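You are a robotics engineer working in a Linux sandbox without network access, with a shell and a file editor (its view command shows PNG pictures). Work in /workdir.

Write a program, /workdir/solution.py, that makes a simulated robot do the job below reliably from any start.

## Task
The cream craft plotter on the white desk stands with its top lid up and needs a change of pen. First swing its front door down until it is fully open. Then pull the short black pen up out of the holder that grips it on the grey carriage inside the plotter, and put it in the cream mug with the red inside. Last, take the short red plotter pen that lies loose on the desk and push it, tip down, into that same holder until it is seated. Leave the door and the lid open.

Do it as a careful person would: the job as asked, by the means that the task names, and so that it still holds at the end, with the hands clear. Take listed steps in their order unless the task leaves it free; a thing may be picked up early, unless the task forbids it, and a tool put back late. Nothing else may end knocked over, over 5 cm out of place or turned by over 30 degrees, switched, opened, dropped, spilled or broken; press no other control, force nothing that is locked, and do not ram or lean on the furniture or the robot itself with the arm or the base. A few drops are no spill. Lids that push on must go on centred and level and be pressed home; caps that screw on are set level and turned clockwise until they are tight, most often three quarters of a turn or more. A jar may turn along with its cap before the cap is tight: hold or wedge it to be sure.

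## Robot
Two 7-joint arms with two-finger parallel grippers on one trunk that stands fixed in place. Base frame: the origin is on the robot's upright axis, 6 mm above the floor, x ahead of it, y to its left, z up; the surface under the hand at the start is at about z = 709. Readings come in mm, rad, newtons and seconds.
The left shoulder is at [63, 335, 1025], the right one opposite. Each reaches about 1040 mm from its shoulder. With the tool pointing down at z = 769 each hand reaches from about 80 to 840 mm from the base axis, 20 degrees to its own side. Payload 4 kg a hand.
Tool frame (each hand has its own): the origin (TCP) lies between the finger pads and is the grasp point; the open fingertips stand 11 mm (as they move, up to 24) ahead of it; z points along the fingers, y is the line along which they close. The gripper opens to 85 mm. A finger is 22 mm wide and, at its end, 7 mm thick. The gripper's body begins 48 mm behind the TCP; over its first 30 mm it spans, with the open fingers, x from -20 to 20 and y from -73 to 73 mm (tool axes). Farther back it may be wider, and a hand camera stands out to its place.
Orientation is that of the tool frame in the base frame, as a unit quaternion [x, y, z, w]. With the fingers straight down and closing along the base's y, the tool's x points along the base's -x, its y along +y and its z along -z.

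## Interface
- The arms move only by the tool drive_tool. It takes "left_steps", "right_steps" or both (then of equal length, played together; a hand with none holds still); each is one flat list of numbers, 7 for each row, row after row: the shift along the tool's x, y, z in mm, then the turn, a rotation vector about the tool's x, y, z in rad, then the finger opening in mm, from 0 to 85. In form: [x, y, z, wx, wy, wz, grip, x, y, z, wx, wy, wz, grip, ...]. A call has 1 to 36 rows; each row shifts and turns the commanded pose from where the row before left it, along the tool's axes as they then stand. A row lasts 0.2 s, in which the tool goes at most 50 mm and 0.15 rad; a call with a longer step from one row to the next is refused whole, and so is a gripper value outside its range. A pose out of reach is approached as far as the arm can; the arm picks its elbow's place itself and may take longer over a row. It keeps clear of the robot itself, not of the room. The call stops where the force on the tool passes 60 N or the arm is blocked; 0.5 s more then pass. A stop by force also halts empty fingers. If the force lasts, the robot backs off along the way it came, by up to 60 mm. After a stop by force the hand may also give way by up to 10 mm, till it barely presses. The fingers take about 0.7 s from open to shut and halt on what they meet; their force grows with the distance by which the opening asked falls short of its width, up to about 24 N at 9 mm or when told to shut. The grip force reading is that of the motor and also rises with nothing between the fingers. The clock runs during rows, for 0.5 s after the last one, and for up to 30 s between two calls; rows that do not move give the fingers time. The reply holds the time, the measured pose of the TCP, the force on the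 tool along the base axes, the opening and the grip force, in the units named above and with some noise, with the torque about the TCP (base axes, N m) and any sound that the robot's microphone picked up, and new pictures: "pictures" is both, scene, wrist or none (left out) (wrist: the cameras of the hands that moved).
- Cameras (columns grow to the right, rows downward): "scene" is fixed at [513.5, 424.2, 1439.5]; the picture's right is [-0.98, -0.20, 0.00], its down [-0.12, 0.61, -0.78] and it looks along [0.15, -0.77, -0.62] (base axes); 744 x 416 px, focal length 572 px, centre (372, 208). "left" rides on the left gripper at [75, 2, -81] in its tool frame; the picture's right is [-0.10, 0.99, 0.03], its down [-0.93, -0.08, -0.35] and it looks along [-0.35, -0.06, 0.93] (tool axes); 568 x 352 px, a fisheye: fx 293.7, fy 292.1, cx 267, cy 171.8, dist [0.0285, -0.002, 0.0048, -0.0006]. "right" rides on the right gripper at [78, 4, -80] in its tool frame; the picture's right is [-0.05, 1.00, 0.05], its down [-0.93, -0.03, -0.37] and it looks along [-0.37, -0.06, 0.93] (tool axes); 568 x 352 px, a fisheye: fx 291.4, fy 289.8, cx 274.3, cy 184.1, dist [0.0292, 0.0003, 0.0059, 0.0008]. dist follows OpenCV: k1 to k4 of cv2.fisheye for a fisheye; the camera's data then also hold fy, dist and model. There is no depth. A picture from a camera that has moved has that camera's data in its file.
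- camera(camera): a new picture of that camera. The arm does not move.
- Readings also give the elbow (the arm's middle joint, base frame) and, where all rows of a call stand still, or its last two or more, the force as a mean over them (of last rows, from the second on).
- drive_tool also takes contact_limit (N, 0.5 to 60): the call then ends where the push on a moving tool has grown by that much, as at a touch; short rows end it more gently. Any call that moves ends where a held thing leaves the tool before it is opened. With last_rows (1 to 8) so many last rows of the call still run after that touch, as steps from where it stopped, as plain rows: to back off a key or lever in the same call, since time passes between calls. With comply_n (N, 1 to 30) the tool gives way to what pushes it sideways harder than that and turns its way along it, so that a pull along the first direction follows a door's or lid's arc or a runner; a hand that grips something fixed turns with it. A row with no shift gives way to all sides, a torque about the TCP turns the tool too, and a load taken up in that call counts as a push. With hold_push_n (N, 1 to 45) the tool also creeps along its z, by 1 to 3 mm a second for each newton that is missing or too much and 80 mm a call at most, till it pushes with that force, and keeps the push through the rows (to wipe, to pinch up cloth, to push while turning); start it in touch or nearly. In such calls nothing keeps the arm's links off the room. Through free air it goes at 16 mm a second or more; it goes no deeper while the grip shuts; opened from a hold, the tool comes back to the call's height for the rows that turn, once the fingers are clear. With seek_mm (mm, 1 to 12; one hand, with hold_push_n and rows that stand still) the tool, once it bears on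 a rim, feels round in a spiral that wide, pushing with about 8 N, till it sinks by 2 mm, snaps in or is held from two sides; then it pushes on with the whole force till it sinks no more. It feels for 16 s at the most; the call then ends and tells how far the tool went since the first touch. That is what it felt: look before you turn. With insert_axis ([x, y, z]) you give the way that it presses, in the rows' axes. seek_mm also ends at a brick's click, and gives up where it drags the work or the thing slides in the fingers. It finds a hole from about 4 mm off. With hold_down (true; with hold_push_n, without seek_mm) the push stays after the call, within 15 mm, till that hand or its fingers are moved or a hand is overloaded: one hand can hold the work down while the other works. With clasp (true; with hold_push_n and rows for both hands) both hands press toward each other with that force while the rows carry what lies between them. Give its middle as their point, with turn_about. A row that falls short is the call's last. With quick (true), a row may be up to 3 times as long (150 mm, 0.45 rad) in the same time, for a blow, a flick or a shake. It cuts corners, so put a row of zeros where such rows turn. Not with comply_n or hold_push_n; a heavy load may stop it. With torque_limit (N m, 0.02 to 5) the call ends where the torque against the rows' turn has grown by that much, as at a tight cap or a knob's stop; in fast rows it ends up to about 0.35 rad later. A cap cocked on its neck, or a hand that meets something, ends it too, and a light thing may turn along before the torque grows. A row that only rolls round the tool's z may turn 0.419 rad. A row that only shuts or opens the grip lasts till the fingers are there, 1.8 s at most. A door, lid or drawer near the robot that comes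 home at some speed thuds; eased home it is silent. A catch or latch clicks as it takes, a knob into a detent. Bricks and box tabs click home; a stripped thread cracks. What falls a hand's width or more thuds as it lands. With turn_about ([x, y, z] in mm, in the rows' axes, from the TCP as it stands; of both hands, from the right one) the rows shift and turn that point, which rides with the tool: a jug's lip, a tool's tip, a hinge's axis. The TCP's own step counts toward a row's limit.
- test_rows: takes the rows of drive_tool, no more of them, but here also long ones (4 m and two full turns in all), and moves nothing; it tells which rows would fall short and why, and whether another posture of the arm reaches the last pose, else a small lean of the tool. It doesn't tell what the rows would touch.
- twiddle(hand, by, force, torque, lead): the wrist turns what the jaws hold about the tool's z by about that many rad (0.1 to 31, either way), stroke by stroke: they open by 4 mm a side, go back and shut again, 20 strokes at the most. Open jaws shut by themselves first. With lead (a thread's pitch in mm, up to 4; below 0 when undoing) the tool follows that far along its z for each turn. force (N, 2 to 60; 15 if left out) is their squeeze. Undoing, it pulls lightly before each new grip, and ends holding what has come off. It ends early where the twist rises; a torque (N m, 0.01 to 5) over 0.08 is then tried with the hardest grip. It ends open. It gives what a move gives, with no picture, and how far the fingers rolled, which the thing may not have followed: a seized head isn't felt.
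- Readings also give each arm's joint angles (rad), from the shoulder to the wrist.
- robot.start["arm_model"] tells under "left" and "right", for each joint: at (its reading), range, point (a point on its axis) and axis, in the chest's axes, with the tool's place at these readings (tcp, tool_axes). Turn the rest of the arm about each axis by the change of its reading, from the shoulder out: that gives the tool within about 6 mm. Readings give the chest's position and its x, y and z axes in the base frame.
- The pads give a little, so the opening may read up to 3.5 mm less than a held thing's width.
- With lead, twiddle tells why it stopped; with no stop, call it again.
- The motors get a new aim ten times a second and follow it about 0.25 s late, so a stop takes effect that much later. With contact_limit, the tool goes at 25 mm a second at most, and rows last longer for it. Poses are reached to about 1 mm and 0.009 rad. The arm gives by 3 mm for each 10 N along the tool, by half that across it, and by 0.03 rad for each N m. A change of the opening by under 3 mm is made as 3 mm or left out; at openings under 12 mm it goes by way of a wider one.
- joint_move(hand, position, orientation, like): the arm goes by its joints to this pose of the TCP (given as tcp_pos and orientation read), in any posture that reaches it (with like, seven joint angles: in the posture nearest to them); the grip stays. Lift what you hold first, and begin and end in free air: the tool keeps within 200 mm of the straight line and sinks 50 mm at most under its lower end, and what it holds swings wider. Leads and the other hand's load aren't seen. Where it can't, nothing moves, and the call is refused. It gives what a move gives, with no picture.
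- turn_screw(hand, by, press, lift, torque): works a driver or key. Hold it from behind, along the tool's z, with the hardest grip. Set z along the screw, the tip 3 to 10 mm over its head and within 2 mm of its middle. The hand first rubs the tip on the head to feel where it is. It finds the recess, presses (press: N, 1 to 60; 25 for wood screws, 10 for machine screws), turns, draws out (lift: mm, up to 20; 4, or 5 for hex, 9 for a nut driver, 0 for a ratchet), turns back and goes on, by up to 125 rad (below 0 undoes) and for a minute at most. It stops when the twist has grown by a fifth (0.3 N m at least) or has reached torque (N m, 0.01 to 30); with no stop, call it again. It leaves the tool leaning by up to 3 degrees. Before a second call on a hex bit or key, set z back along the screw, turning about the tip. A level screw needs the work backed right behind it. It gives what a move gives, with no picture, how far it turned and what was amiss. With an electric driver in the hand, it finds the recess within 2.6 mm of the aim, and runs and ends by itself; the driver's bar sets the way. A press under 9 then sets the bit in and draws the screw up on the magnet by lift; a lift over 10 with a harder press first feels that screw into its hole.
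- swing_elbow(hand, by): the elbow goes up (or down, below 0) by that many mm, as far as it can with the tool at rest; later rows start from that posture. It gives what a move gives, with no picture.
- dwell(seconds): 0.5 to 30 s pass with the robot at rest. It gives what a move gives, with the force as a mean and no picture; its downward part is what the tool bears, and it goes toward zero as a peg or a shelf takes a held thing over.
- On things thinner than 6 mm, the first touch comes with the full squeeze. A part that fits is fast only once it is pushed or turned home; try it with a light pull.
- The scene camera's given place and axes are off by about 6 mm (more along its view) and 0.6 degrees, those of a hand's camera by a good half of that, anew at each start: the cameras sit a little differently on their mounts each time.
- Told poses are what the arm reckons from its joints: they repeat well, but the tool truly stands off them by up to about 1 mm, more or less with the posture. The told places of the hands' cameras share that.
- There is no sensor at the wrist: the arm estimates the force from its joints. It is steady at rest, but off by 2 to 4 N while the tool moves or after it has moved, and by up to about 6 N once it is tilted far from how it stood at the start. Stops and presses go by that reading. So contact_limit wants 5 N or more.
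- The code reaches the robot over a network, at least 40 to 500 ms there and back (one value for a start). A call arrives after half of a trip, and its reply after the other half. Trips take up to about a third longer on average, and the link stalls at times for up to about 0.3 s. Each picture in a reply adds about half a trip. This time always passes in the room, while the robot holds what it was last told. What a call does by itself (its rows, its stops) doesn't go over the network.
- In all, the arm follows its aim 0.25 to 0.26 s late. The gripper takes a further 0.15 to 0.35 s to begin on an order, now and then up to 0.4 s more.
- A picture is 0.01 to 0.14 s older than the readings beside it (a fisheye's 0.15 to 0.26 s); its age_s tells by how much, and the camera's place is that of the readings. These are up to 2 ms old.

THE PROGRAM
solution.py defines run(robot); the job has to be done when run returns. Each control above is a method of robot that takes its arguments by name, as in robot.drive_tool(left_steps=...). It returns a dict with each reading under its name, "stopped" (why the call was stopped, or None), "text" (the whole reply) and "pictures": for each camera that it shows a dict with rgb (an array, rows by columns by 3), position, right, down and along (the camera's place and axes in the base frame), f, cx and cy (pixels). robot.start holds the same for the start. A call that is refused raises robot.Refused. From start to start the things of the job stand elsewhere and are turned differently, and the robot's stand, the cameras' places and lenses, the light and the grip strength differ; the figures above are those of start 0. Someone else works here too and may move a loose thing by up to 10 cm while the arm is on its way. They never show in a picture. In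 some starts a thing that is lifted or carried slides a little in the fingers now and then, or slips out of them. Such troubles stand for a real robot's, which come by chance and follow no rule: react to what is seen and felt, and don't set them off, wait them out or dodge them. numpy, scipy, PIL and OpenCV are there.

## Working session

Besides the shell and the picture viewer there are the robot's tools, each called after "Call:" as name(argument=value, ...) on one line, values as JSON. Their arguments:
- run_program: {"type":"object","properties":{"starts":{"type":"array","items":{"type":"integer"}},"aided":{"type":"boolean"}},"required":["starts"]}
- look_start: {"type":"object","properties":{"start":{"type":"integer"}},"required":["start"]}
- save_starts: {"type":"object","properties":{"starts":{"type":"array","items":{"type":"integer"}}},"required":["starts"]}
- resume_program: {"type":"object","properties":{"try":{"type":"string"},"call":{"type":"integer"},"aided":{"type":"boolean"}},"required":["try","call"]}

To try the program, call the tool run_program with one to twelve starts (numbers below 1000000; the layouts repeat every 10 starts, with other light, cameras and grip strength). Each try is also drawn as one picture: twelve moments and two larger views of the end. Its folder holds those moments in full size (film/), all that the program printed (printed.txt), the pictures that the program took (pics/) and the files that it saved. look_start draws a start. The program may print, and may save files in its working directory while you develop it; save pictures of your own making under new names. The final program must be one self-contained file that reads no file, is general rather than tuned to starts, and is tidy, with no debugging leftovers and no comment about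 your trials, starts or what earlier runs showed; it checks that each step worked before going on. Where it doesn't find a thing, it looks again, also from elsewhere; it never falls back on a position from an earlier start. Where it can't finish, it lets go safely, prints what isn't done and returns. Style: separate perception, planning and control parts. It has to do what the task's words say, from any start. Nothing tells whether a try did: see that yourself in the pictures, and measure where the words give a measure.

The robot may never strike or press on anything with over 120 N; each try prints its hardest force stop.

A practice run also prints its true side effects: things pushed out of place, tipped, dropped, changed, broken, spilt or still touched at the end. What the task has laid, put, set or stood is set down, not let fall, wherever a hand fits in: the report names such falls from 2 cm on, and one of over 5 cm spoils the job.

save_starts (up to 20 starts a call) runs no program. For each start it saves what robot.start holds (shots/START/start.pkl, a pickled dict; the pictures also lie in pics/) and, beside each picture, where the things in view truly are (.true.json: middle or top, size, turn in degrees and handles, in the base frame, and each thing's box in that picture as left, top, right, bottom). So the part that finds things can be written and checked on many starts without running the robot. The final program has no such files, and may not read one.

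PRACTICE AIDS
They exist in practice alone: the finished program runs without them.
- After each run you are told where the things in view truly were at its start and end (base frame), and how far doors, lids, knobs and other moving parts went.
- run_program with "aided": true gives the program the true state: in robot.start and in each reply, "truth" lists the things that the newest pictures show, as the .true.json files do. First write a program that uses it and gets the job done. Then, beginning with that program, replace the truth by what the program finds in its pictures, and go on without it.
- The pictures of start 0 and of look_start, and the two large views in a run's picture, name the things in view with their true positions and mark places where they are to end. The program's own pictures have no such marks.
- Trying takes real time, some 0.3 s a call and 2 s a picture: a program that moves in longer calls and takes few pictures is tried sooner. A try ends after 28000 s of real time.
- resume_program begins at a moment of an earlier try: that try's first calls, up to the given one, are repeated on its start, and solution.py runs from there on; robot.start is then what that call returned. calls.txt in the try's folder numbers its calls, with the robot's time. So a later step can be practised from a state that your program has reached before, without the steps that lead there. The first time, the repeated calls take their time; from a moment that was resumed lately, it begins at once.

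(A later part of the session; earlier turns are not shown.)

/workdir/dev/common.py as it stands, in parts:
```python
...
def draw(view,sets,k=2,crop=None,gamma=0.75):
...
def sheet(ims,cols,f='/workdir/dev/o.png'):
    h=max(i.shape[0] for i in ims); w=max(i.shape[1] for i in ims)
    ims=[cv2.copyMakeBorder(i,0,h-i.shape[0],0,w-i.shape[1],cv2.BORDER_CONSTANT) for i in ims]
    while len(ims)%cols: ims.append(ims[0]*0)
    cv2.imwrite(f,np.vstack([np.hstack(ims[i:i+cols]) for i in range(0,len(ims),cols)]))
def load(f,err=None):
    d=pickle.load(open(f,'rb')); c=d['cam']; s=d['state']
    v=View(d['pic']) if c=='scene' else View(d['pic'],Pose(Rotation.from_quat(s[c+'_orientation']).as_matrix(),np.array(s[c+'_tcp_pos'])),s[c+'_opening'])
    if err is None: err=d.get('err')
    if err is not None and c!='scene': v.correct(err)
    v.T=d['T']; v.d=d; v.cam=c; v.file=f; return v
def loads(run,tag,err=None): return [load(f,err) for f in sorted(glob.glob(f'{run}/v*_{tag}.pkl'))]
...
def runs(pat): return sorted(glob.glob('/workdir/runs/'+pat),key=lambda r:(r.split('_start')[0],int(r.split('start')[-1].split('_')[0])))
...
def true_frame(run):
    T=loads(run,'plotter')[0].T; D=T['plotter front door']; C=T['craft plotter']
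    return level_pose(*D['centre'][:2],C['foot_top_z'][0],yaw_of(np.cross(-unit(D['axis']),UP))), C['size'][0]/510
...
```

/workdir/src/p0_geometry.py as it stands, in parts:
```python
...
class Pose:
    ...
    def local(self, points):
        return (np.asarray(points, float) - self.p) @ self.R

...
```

```bash
cd /workdir && cat src/p3_planning.py src/p4_control.py dev/hooks.py dev/build.sh dev/common.py dev/door2.py
```

```text
# ======================================================================================
# Planning
# ======================================================================================

NEUTRAL = aim(0.0, 60 * DEG)


def untwisted(direction):
    """Tool axes that point along a direction, reached from the neutral ones with no roll."""
    return rotation(swing(NEUTRAL[:, 2], direction)) @ NEUTRAL


def twist_of(R):
    return yaw_of(untwisted(R[:, 2]).T @ R[:, 0])


class Arm:
    """What an arm can reach, and how its camera sits on the tool."""

    def __init__(self, model, chest, mount):
        points, tool_axes = np.array(model["point"]), np.array(model["tool_axes"]).T
        self.shoulder = chest.world(points[1])
        self.span = np.linalg.norm(points[3] - points[1]) + np.linalg.norm(points[5] - points[3])
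        self.hand_length = np.linalg.norm(model["tcp"] - points[5])
        last_joint = model["at"][6] * np.sign(model["axis"][6] @ tool_axes[:, 2])
        self.mid_twist = wrap(twist_of(chest.R @ tool_axes) - last_joint)
        self.side = np.sign(self.shoulder[1])
        self.mount = mount

    def twist(self, R):
        """The tool's roll from the middle of the wrist's range."""
        return wrap(twist_of(R) - self.mid_twist)

    def between(self, a, b, share):
        """A pose on the way from a to b, rolling round the side that the wrist allows."""
        direction = rotation(share * swing(a.R[:, 2], b.R[:, 2])) @ a.R[:, 2]
        roll = self.mid_twist + (1 - share) * self.twist(a.R) + share * self.twist(b.R)
        return Pose(untwisted(direction) @ rotation(UP * roll), a.p + share * (b.p - a.p))

    def looking(self, R, target, distance):
        """The pose with axes R from which the camera has the target in its middle."""
        return placing(R, self.mount.world([0, 0, distance]), target)


# ======================================================================================
# Control
# ======================================================================================

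MAX_ROWS = 36
MAX_TURN = 0.13
WIDE_OPEN = 85.0


class Rig:
    """The robot, with its newest readings and its two hands."""

    def __init__(self, robot):
        self.robot = robot
        self.readings = dict(robot.start)
        self.hands = [Hand(self, "left"), Hand(self, "right")]

    def call(self, control, **arguments):
        reply = getattr(self.robot, control)(**arguments)
        self.readings.update(reply)
        return reply

    def look(self):
        return View(self.call("camera", camera="scene")["pictures"]["scene"])


class Hand:
    """The moves, the readings and the camera of one hand."""

    def __init__(self, rig, name):
        self.rig, self.name = rig, name
        self.grip = WIDE_OPEN
        self.mount_error = np.zeros(6)
        start = rig.readings
        chest = Pose(np.array(start["chest axes"]).T, np.array(start["chest position"]))
        mount = self.pose.inverse() @ View(start["pictures"][name]).pose
        self.arm = Arm(start["arm_model"][name], chest, mount)

    def reading(self, what):
        return self.rig.readings[f"{self.name}_{what}"]

    @property
    def pose(self):
        return Pose(Rotation.from_quat(self.reading("orientation")).as_matrix(),
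                    np.array(self.reading("tcp_pos"), float))

    @property
    def opening(self):
        return float(self.reading("opening"))

    def look(self):
        picture = self.rig.call("camera", camera=self.name)["pictures"][self.name]
        return View(picture, self.pose, self.opening).correct(self.mount_error)

    def rows(self, targets, speed):
        """Rows of drive_tool that lead through the target poses at so many mm a second."""
        poses = [self.pose]
        for target in targets:
            start = poses[-1]
            probes = [self.arm.between(start, target, share).R for share in np.linspace(0, 1, 7)]
            turn = 6 * max(np.linalg.norm(rotation_vector(a.T @ b))
                           for a, b in zip(probes, probes[1:]))
            count = int(max(np.linalg.norm(target.p - start.p) / (0.2 * speed), turn / MAX_TURN))
            poses += [self.arm.between(start, target, share)
                      for share in np.linspace(0, 1, count + 2)[1:]]
        return [[*a.local(b.p), *rotation_vector(a.R.T @ b.R), self.grip]
                for a, b in zip(poses, poses[1:])]

    def still_rows(self, count):
        return [[0, 0, 0, 0, 0, 0, self.grip]] * count

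    def drive(self, rows, **options):
        """Play the rows; tell whether all of them ran."""
        for first in range(0, len(rows), MAX_ROWS):
            steps = [float(v) for row in rows[first:first + MAX_ROWS] for v in row]
            if self.rig.call("drive_tool", **{f"{self.name}_steps": steps}, **options)["stopped"]:
                return False
        return True

    def move(self, *targets, speed=180.0):
        self.drive(self.rows(targets, speed) + self.still_rows(1))

    def set_jaws(self, opening):
        self.grip = opening
        self.drive(self.still_rows(3))




# ---- dev hooks ----
import pickle as _pk
np.set_printoptions(precision=2, suppress=True, linewidth=170)
TRUTH = {}; PENS = []; TAG = ['x']; _N = [0]
def _note(r):
    PENS[:] = [t for t in r.get('truth') or [] if t['name'] == 'plotter pen'] or PENS
    for t in r.get('truth') or []:
        TRUTH[t['name'] + (('_up' if t['tilt'] < 30 else '_flat') if t['name'] == 'plotter pen' else '')] = t
_KNOWN = ('time_s','tcp_pos','orientation','contact_force','ft_torque','opening','grip_force','joint angles','elbow','chest position','chest axes','mean force')
_call = Rig.call
def _logged(self, control, **kw):
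    import sys
    if not _N[0]:
        _N[0] = 1; _note(self.robot.start); _pk.dump(dict(self.robot.start), open('start.pkl', 'wb'))
    r = _call(self, control, **kw); _note(r); s = self.readings
    f = sys._getframe(1); names = []
    while f is not None and f.f_code.co_name != 'run':
        if f.f_code.co_name not in ('drive', 'look', '<listcomp>', '<genexpr>'): names.append(f.f_code.co_name)
        f = f.f_back
    if control == 'camera':
        c = kw['camera']; h = [h for h in self.hands if h.name == c]
        tag = TAG[0] if TAG[0] != 'x' else '-'.join(names[:2][::-1])
        _pk.dump({'pic': r['pictures'][c], 'cam': c, 'state': {k: v for k, v in s.items() if k not in ('pictures', 'arm_model', 'truth')}, 'T': dict(TRUTH), 'pens': list(PENS), 'err': h[0].mount_error if h else None}, open(f'v{_N[0]:03d}_{tag}.pkl', 'wb'))
        print(f'  #{_N[0]} pic {c} {tag}')
    elif control != 'test_rows':
        h = kw.get('hand') or ('left' if 'left_steps' in kw else 'right')
        extra = [l for l in r['text'].split('\n') if 'joints allow' not in l and l.split(':')[0].replace('left_', '').replace('right_', '') not in _KNOWN]
        print(f"  #{_N[0]} t={s['time_s']:.0f} {h[0]} {'<'.join(names[:3])} p={s[h+'_tcp_pos']} F={s[h+'_contact_force']} o={s[h+'_opening']} ez={s[h+'_elbow'][2]:.0f} q={np.round(s[h+'_joint angles'],1).tolist()}", *['!! ' + e for e in extra])
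    _N[0] += 1
    return r
Rig.call = _logged
#!/bin/bash
cd /workdir; cat src/p*.py "$@" > solution.py; python3 -m py_compile solution.py; wc -l solution.py
import sys,pickle,json,glob,time,os
for _f in sorted(glob.glob('/workdir/src/p*.py')): exec(compile(open(_f).read(),_f,'exec'))
np.set_printoptions(precision=2, suppress=True, linewidth=170)
def name(t):
    n=t['name']
    return n+('_up' if t['tilt']<30 else '_flat') if n=='plotter pen' else n
def shot(s):
    st=pickle.load(open(f'/workdir/shots/{s}/start.pkl','rb')); T={}
    for f in glob.glob(f'/workdir/shots/{s}/pics/*.true.json'):
        for t in json.load(open(f))['things']: T[name(t)]=t
    V={c:View(p,*(() if c=='scene' else (Pose(Rotation.from_quat(st[c+'_orientation']).as_matrix(),np.array(st[c+'_tcp_pos'])),st[c+'_opening']))) for c,p in st['pictures'].items()}
    return st,V,T
SHOTS=sorted(int(os.path.basename(d)) for d in glob.glob('/workdir/shots/*'))
def draw(view,sets,k=2,crop=None,gamma=0.75):
    im=cv2.resize((255*(np.clip(view.rgb[:,:,::-1],0,255)/255.)**gamma).astype(np.uint8),None,fx=k,fy=k,interpolation=cv2.INTER_CUBIC)
    for pts,col in zip(sets,[(0,255,255),(255,0,255),(255,255,0),(0,255,0)]*5):
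        for u in view.project(pts): cv2.circle(im,(int(((u[0]+.5)*k-.5)*16),int(((u[1]+.5)*k-.5)*16)),12,col,-1,cv2.LINE_AA,4)
    if crop is not None:
        if len(crop)==3:
            c=view.project(crop[0]); w,h=crop[1:]; x=int(np.clip(c[0]-w/2,0,view.rgb.shape[1]-w)); y=int(np.clip(c[1]-h/2,0,view.rgb.shape[0]-h)); crop=(x,y,x+w,y+h)
        im=im[int(crop[1]*k):int(crop[1]*k)+int((crop[3]-crop[1])*k),int(crop[0]*k):int(crop[0]*k)+int((crop[2]-crop[0])*k)]
    return im
def sheet(ims,cols,f='/workdir/dev/o.png'):
    h=max(i.shape[0] for i in ims); w=max(i.shape[1] for i in ims)
    ims=[cv2.copyMakeBorder(i,0,h-i.shape[0],0,w-i.shape[1],cv2.BORDER_CONSTANT) for i in ims]
    while len(ims)%cols: ims.append(ims[0]*0)
    cv2.imwrite(f,np.vstack([np.hstack(ims[i:i+cols]) for i in range(0,len(ims),cols)]))
def load(f,err=None):
    d=pickle.load(open(f,'rb')); c=d['cam']; s=d['state']
    v=View(d['pic']) if c=='scene' else View(d['pic'],Pose(Rotation.from_quat(s[c+'_orientation']).as_matrix(),np.array(s[c+'_tcp_pos'])),s[c+'_opening'])
    if err is None: err=d.get('err')
    if err is not None and c!='scene': v.correct(err)
    v.T=d['T']; v.d=d; v.cam=c; v.file=f; return v
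def loads(run,tag,err=None): return [load(f,err) for f in sorted(glob.glob(f'{run}/v*_{tag}.pkl'))]
def start_views(run):
    st=pickle.load(open(run+'/start.pkl','rb'))
    return [View(p,*(() if c=='scene' else (Pose(Rotation.from_quat(st[c+'_orientation']).as_matrix(),np.array(st[c+'_tcp_pos'])),st[c+'_opening']))) for c,p in st['pictures'].items()]
def runs(pat): return sorted(glob.glob('/workdir/runs/'+pat),key=lambda r:(r.split('_start')[0],int(r.split('start')[-1].split('_')[0])))
CAL=pickle.load(open('/workdir/dev/cal.pkl','rb'))
def cal_of(run):
    for k,v in CAL.items():
        if os.path.basename(k)==os.path.basename(run): return v
def plane(v,o,ex,ey,xr,yr,k=6,grid=10,gamma=0.7):
    x,y=np.meshgrid(np.arange(xr[0],xr[1],1/k),np.arange(yr[1],yr[0],-1/k))
    uv=v.project(o+x[...,None]*ex+y[...,None]*ey).astype(np.float32)
    im=cv2.remap(v.d['pic']['rgb'],uv,None,cv2.INTER_CUBIC)[:,:,::-1]
    im=np.ascontiguousarray((255*(im/255.)**gamma).astype(np.uint8))
    for gx in range(int(np.ceil(xr[0]/grid))*grid,xr[1],grid):
        cv2.putText(im,str(gx),(int((gx-xr[0])*k)-6,12),0,0.4,(255,0,0))
        for gy in range(int(np.ceil(yr[0]/grid))*grid,yr[1],grid):
            cv2.circle(im,(int((gx-xr[0])*k),int((yr[1]-gy)*k)),1,(255,0,0),-1)
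            cv2.putText(im,str(gy),(0,int((yr[1]-gy)*k)+4),0,0.4,(255,0,0))
    return im
def true_frame(run):
    T=loads(run,'plotter')[0].T; D=T['plotter front door']; C=T['craft plotter']
    return level_pose(*D['centre'][:2],C['foot_top_z'][0],yaw_of(np.cross(-unit(D['axis']),UP))), C['size'][0]/510
def selfcal(run):
    V=loads(run,'*')
    for c in ('left','right'):
        W=[v for v in V if v.cam==c]
        if W:
            e=mount_error([v for v in W if v.opening>84][(2 if c=='left' and '007' in run else 0):][:4])
            for v in W: v.correct(e)
    return lambda tag:[v for v in V if v.file.endswith('_'+tag+'.pkl')]
_fit=fit; FITS=[]
def fit(*a,**k):
    r=_fit(*a,**k); FITS.append(r); return r
def run(robot):
    Rig.call = _call
    rig = Rig(robot); L, Rh = rig.hands; _note(robot.start); T = TRUTH
    D = T['plotter front door']; a = -unit(D['axis']); n = np.cross(a, UP); P = np.array(D['pivot']); yaw = yaw_of(n)
    F = level_pose(*D['centre'][:2], P[2]-19, yaw); s = (D['centre'][2]-P[2]+19)/67.6
    w = 40; tip = knuckle(w)[1] + 44.5; L.grip = 60
    B = [-11, w/2, tip]
    at = lambda dyaw, p: placing(aim(yaw + dyaw*DEG, 50*DEG, 130*DEG), B, F.world(p))
    P0 = at(10, [-2, 176*s+12, 117*s-25])
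    L.move(Pose(aim(yaw, 60*DEG, 128*DEG), L.pose.p + [100, 50, 0]))
    L.move(P0.shifted(60*UP)); L.move(P0, speed=50); L.set_jaws(w)
    _note(rig.call('camera', camera='left'))
    L.drive(L.rows([L.pose.shifted(20*n)], 8), contact_limit=7)
    def log(i):
        _note(rig.readings); D = T['plotter front door']
        print(i, F.local(L.pose.world(B)).round(1), np.round(rig.readings['left_mean force']), L.reading('ft_torque'), L.opening, D['now'], np.array(D['pivot']) - P)
        return D['now']
    L.drive(L.rows([L.pose.shifted(2*n)], 8) + L.still_rows(3)); log(-1)
    for i in range(15):
        p = L.pose; L.drive(L.rows([placing(rotation(-2*DEG*UP) @ p.R, B, p.world(B))], 5) + L.still_rows(3)); log(i)
        if i % 7 == 0: _note(rig.call('camera', camera='left'))
    for i in range(4):
        L.drive(L.rows([L.pose.shifted(-10*n-3*UP)], 20) + L.still_rows(3)); log(i)
    _note(rig.call('camera', camera='left'))
```

View /workdir/start0/pics/000_scene.png

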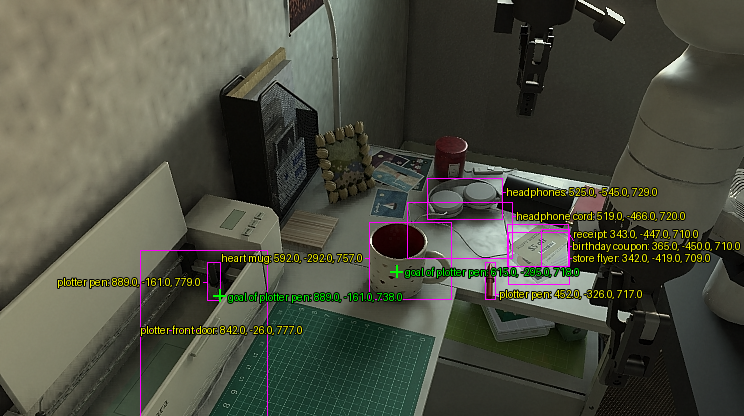

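```bash
cd /workdir && cat dev/t_all.py dev/collect.py; ls runs/007_start0 runs/011_start8; python3 -c "
import pickle
d=pickle.load(open('dev/layouts.pkl','rb'))
print(type(d), list(d)[:3] if hasattr(d,'keys') else len(d))
st=pickle.load(open('shots/0/start.pkl','rb'))
print(st.keys()); print(st['arm_model'])
"
```

```text
exec(open('/workdir/dev/common.py').read())
ims=[]
for run in runs('007_*'):
    G=selfcal(run); F,s=true_frame(run); T=G('plotter')[0].T; t=time.time()
    mat=refine_mat(G('survey')[-3:],find_mat(start_views(run)))
    P=find_plotter(G('survey')[-2:]+G('plotter'),Plotter.behind(mat),False)
    print(run[-6:],'shut',F.local(P.frame.p),'yaw %.2f'%((P.yaw-yaw_of(F.R[:,0]))/DEG),100*(P.scale-s),'door %.1f q %.2f'%(P.door_angle/DEG,FITS[-1][1]))
    if run[-1]!='8':
        P=find_plotter(G('open')+G('pen')[:1],P,True)
        print('   open',F.local(P.frame.p),'door %.1f q %.2f'%(P.door_angle/DEG,FITS[-1][1]))
        V=G('pen')[-2:]; H=find_holder(V,P); q=FITS[-1][1]; B=find_holder_pen(V,P,H,BLACK); qb=FITS[-1][1]
        print('   holder',F.R.T@(H-T['plotter pen_up']['centre']),'q %.2f'%q,'pen',B and F.R.T@(B.middle-T['plotter pen_up']['centre']),'q %.2f'%qb,find_holder_pen(V,P,H,RED),'%.2f'%FITS[-1][1])
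        ims.append(draw(V[-1],[o.points for o in outlines(V[-1:],Model(lambda _:(B.solids()[:2] if B else [])+carriage_solids(P,H)[:1],red_excess,.04,spacing=3),None)],2.5,(H+10*UP,120,140)))
    c=mat.frame.world([-100,-300,0]); n=len(FITS); T=G('mug')[0].T
    M=find_mug(G('mug'),c+98*UP,400); tm=T['heart mug']
    print('   mug d %.1f dz %.1f r %.1f R %.1f'%(np.linalg.norm((M.mouth-tm['centre'])[:2])-(tm['size'][0]-tm['size'][1])/2,M.mouth[2]-tm['foot_top_z'][1],M.radius,tm['size'][1]/2),[(round(f[0][3]),round(f[1],2)) for f in FITS[n:]])
    for V in (G('mug'),G('red')[-2:]):
        n=len(FITS); p=find_lying_pen(V,RED,c+8*UP,400,P.scale[1]); tp=V[0].T['plotter pen_flat']
        print('   red',p and (p.middle-tp['centre'],'dip %.1f'%(-np.arcsin(p.direction[2])/DEG),tp['tilt'],'len %.1f'%(82*p.scale-tp['size'][2])),[round(f[1],2) for f in FITS[n:]],'t %.1f'%(time.time()-t))
    if p: ims.append(draw(V[-1],[o.points for o in outlines(V[-1:],Model(lambda _:p.solids(),red_excess,.04,spacing=3),None)],2.5,(p.middle,120,140)))
sheet(ims,6)
def run(robot):
    rig = Rig(robot); L, Rh = rig.hands; _note(robot.start); st = robot.start
    mat = find_mat([View(st['pictures']['scene'])] + [View(st['pictures'][h.name], h.pose, h.opening) for h in rig.hands])
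    yaw = mat.params[3]; T = TRUTH
    def see(h, tag, target, dyaw, dip, roll, dist):
        P = h.arm.looking(aim(yaw + dyaw*DEG, dip*DEG, roll*DEG), np.array(target, float), dist)
        d = np.linalg.norm(P.world([0, 0, -h.arm.hand_length]) - h.arm.shoulder)
        if d > h.arm.span - 8: print('skip', tag, d); return
        h.move(P); TAG[0] = tag; h.look(); print(tag, 'reach %.0f' % d, 'err', h.pose.p - P.p, rotation_vector(P.R.T @ h.pose.R)/DEG)
    Rh.move(Pose(Rh.pose.R, np.array([300, -520, 1130.])))
    for v in [((0,0,0),0,75,170,340), ((0,0,0),0,75,90,380), ((20,0,0),0,62,0,340), ((130,-20,40),10,40,0,400), ((130,-20,50),-15,18,0,370)]:
        see(L, 'survey', mat.frame.world(v[0]), *v[1:])
    D = T['plotter front door']; a = -unit(D['axis']); n = np.cross(a, UP); P = np.array(D['pivot']); top = 2*(D['centre'][2]-P[2]); yaw = yaw_of(n)
    see(L, 'plotter', P + 50*n + 90*UP, 0, 25, 0, 300)
    R = aim(yaw - 8*DEG, 50*DEG); c = [-11, 0, 24]; L.grip = 0
    L.move(placing(R, c, P + 30*n + (top+40)*UP))
    L.move(placing(R, c, P + 30*n + (top-20)*UP), *[placing(R, c, P + (top-20)*(UP*np.cos(t) - n*np.sin(t)) + 6*(n*np.cos(t) + UP*np.sin(t))) for t in np.arange(0,76,15)*DEG], speed=40)
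    L.grip = 85; L.move(L.pose.shifted(80*UP))
    see(L, 'open', P + 30*UP, 0, 30, 0, 320)
    pen = np.array(T['plotter pen_up']['centre'])
    for v in [(0,25,0,250), (-30,25,0,190), (-5,10,0,170), (-12,32,0,170)]: see(L, 'pen', pen, *v)
    L.move(L.pose.shifted(80*UP - 100*n))
    mug = np.array(T['heart mug']['centre']); red = np.array(T['plotter pen_flat']['centre'])
    h = L
    if yaw > 25*DEG:
        L.move(Pose(aim(0, 70*DEG), np.array([420, 400, 1100.]))); h = Rh
        yaw -= 30*DEG
    see(h, 'mug', mug + 45*UP, -35, 35, 0, 330); see(h, 'mug', mug + 45*UP, -20, 55, 0, 240)
    see(h, 'red', red, 0, 70, 0, 300)
    if h is Rh: yaw += 30*DEG
    see(h, 'red', red, 90, 105, 0, 260); see(h, 'red', red, 90, 110, 0, 180)
    rows = h.rows([Pose(h.pose.R, h.pose.p + [500, 0, 100])], 200)
    print(robot.test_rows(**{h.name + '_steps': [float(v) for r in rows for v in r]}))
    print(robot.test_rows(**{h.name + '_steps': [0.,0,-10,0,0,0,85]}))
runs/007_start0:
calls.txt
film
film.png
pics
printed.txt
solution.py
start.pkl
v003_survey.pkl
v005_survey.pkl
v007_survey.pkl
v009_survey.pkl
v011_survey.pkl
v013_plotter.pkl
v018_open.pkl
v020_pen.pkl
v022_pen.pkl
v024_pen.pkl
v026_pen.pkl
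v029_mug.pkl
v031_mug.pkl
v033_red.pkl
v035_red.pkl

runs/011_start8:
calls.txt
film
film.png
pics
printed.txt
solution.py
<class 'dict'> [0, 1, 2]
dict_keys(['stopped', 'text', 'time_s', 'left_tcp_pos', 'left_orientation', 'left_contact_force', 'left_ft_torque', 'left_opening', 'left_grip_force', 'left_joint angles', 'left_elbow', 'right_tcp_pos', 'right_orientation', 'right_contact_force', 'right_ft_torque', 'right_opening', 'right_grip_force', 'right_joint angles', 'right_elbow', 'chest position', 'chest axes', 'pictures', 'arm_model'])
{'left': {'at': [0.53058, 0.29863, -0.26861, 1.54479, 0.08098, 1.30917, 2.33263], 'range': [[-3.05433, 3.05433], [-2.19911, 2.19911], [-3.05433, 3.05433], [0.03491, 2.53073], [-3.05433, 3.05433], [-2.04204, 2.04204], [-3.05433, 3.05433]], 'point': [[60.0, 330.0, -128.4], [62.7, 334.6, 0.0], [119.3, 308.8, 201.1], [168.2, 273.0, 402.6], [302.7, 122.9, 349.2], [373.2, 48.7, 321.8], [373.1, 48.6, 154.3]], 'axis': [[0.0, 0.0, -1.0], [0.506, 0.8625, 0.0], [0.2538, -0.1489, 0.9557], [0.7066, 0.7033, -0.0781], [0.6669, -0.6988, -0.2588], [0.7234, 0.6904, 0.0], [0.0, 0.0, -1.0]], 'slides': [False, False, False, False, False, False, False], 'tcp': [373.1, 48.6, 12.3], 'tool_axes': [[-1.0, -0.0001, 0.0], [-0.0001, 1.0, 0.0], [0.0, 0.0, -1.0]]}, 'right': {'at': [-0.77685, 0.58887, -1.51547, 1.4474, 0.58992, 1.64078, 2.46179], 'range': [[-3.05433, 3.05433], [-2.19911, 2.19911], [-3.05433, 3.05433], [0.03491, 2.53073], [-3.05433, 3.05433], [-2.04204, 2.04204], [-3.05433, 3.05433]], 'point': [[60.0, -330.0, -128.4], [56.2, -333.8, 0.0], [135.1, -420.3, 174.9], [214.9, -498.3, 353.4], [373.1, -363.7, 371.9], [455.2, -297.2, 379.6], [455.4, -296.8, 212.1]], 'axis': [[0.0, 0.0, 1.0], [0.701, 0.7131, 0.0], [-0.3961, 0.3894, -0.8315], [-0.5534, 0.6214, 0.5546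], [-0.7759, -0.6267, -0.072], [-0.6283, 0.778, -0.0003], [-0.0017, -0.0011, 1.0]], 'slides': [False, False, False, False, False, False, False], 'tcp': [455.6, -296.7, 70.1], 'tool_axes': [[-1.0, 0.0004, -0.0017], [0.0004, 1.0, 0.0011], [0.0017, 0.0011, -1.0]]}}
```

```bash
cd /workdir && cat dev/mont.py && ls runs/007_start0/pics | head -50 && cat > dev/t.py <<'E'
exec(open('/workdir/dev/common.py').read())
V=loads('runs/007_start0','*')
sheet([draw(v,[],0.8) for v in V[2:]][:12],3)
E
python3 dev/t.py
```

```text
import sys,cv2,numpy as np,pickle
# mont.py cols scale files...
cols=int(sys.argv[1]); k=float(sys.argv[2]); ims=[]
for f in sys.argv[3:]:
    crop=None
    if ':' in f: f,crop=f.split(':'); crop=[int(v) for v in crop.split(',')]
    im=pickle.load(open(f,'rb'))['pic']['rgb'][:,:,::-1] if f.endswith('pkl') else cv2.imread(f)
    if crop: im=im[crop[1]:crop[3],crop[0]:crop[2]]
    im=(255*(im/255.)**0.75).astype(np.uint8)
    ims.append(cv2.resize(im,None,fx=k,fy=k,interpolation=cv2.INTER_CUBIC if k>1 else cv2.INTER_AREA))
h=max(i.shape[0] for i in ims); w=max(i.shape[1] for i in ims)
ims=[cv2.copyMakeBorder(i,0,h-i.shape[0],0,w-i.shape[1],cv2.BORDER_CONSTANT) for i in ims]
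while len(ims)%cols: ims.append(ims[0]*0)
cv2.imwrite('/workdir/dev/o.png',np.vstack([np.hstack(ims[i:i+cols]) for i in range(0,len(ims),cols)]))
000_left.json
000_left.png
000_right.json
000_right.png
000_scene.json
000_scene.png
004_left.json
004_left.png
006_left.json
006_left.png
009_left.json
009_left.png
011_left.json
011_left.png
014_left.json
014_left.png
016_left.json
016_left.png
022_left.json
022_left.png
025_left.json
025_left.png
027_left.json
027_left.png
030_left.json
030_left.png
032_left.json
032_left.png
036_left.json
036_left.png
038_left.json
038_left.png
041_left.json
041_left.png
043_left.json
043_left.png
```

View /workdir/dev/o.png

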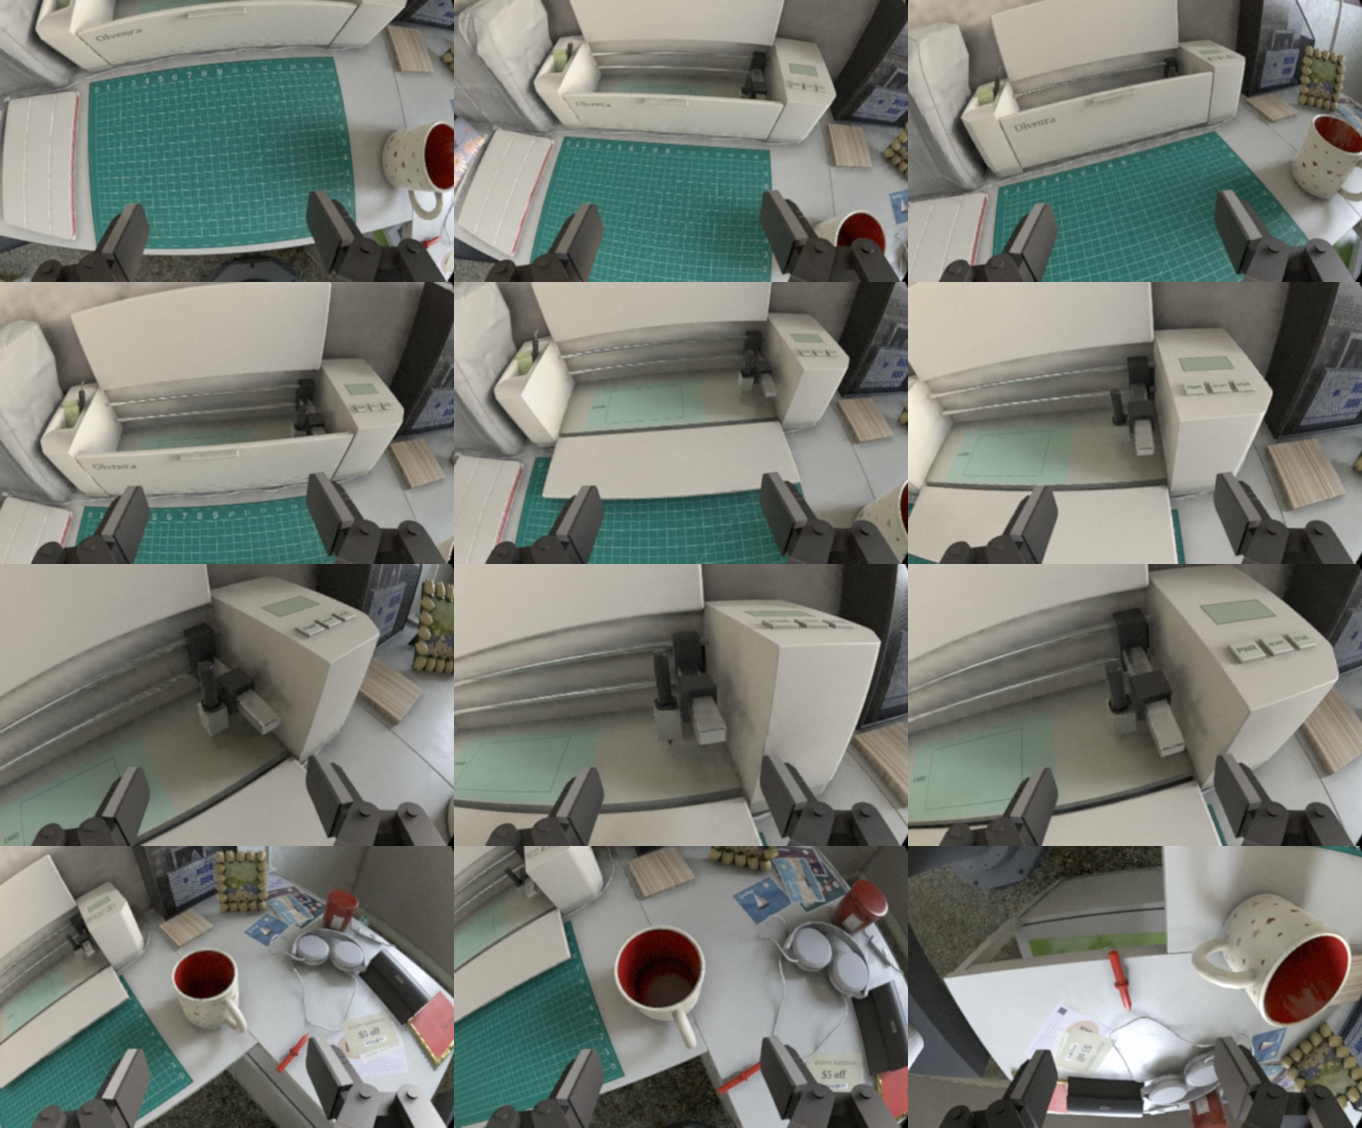

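```bash
cd /workdir && cat > dev/t.py <<'E'
exec(open('/workdir/dev/common.py').read())
R={}
for run in runs('007_*'):
    F,s=true_frame(run); T=loads(run,'*')[-1].T
    for k,t in T.items():
        if 'centre' in t and 'size' in t:
            R.setdefault(k,[]).append([*F.local(t['centre'])[:2],*(np.array(t.get('foot_top_z',[0,0]))-F.p[2]),*t['size'][:2]])
for k,v in R.items():
    v=np.array(v); print('%-28s n%d x %4.0f..%4.0f y %4.0f..%4.0f z %4.0f..%4.0f size %3.0f x %3.0f'%(k,len(v),v[:,0].min(),v[:,0].max(),v[:,1].min(),v[:,1].max(),v[:,2].min(),v[:,3].max(),v[:,4].max(),v[:,5].max()))
print(T['plotter pen_flat']); print(T['plotter pen_up']); print(T['plotter front door'])
E
python3 dev/t.py; python3 dev/mont.py 1 0.8 runs/007_start2/film.png
```

```text
plotter pen_up               n8 x   26..  62 y -144..-125 z   27.. 113 size  17 x  17
heart mug                    n8 x -235..-156 y -292..-268 z    0.. 106 size 146 x  99
plotter pen_flat             n8 x -367..-352 y -416..-337 z   -7..  23 size  17 x  17
headphones                   n8 x -263..-198 y -548..-445 z    0..  40 size 155 x 100
glasses case                 n8 x -419..-396 y -591..-560 z    0..  47 size  90 x 149
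gift tag                     n3 x -442..-436 y -668..-662 z    0..   1 size  70 x  45
candle lid                   n6 x -228..-216 y -653..-619 z   68..  85 size  76 x  76
grid craft mat               n8 x -222..-152 y  -16..  20 z    0..   2 size 426 x 288
craft plotter                n8 x    1..  73 y  -28.. -10 z    0.. 133 size 524 x 154
tablet                       n8 x -155..-148 y  338.. 358 z    0..   9 size 195 x   9
weeding pick                 n8 x  -45..  87 y  175.. 200 z   68.. 181 size  11 x  11
vinyl scraper card           n8 x  -71..  70 y  183.. 220 z   70.. 145 size  35 x   3
stone coaster                n8 x  -48..   4 y -376..-352 z    0..  12 size 102 x 102
sticker book                 n6 x   81..  87 y -418..-396 z    3.. 188 size 121 x   9
sea postcard                 n8 x -131..-122 y -514..-487 z    0..   1 size  95 x  72
mint box                     n8 x -311..-294 y -611..-581 z    0..  13 size  49 x  30
note card box                n3 x -404..-382 y -522..-486 z -191..-156 size 172 x 110
headphone jack plug          n7 x -306..-286 y -560..-502 z   -1..   6 size  33 x   6
spiral coloring book         n2 x -138..-136 y  568.. 584 z    4..  15 size 189 x 231
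stiff dust cover             n2 x   67..  70 y  448.. 459 z    0.. 307 size 435 x 169
drawing pad                  n2 x -140..-138 y  566.. 581 z    0..   5 size 190 x 239
charging cable plug          n2 x  -13.. -12 y  457.. 469 z    0..   6 size  11 x   6
postcard box                 n6 x -438..-387 y -509..-471 z -164..-132 size 174 x 105
sewing machine               n1 x   83..  83 y  459.. 459 z    0.. 285 size 332 x 108
{'name': 'plotter pen', 'centre': [538.0, -282.0, 716.0], 'size': [17.0, 17.0, 81.0], 'yaw': 7.0, 'tilt': 94, 'foot_top_z': [703.0, 729.0]}
{'name': 'plotter pen', 'centre': [882.0, 21.0, 777.0], 'size': [17.0, 17.0, 81.0], 'yaw': -66.0, 'tilt': 0, 'foot_top_z': [736.0, 817.0]}
{'name': 'plotter front door', 'centre': [774.0, 114.0, 775.0], 'handles': [[766.0, 109.0, 819.0]], 'moves': 'turns', 'axis': [0.41, -0.91, 0.0], 'pivot': [777.0, 109.0, 727.0], 'now': 0.0, 'shut_open': [0.0, 88.0]}
```

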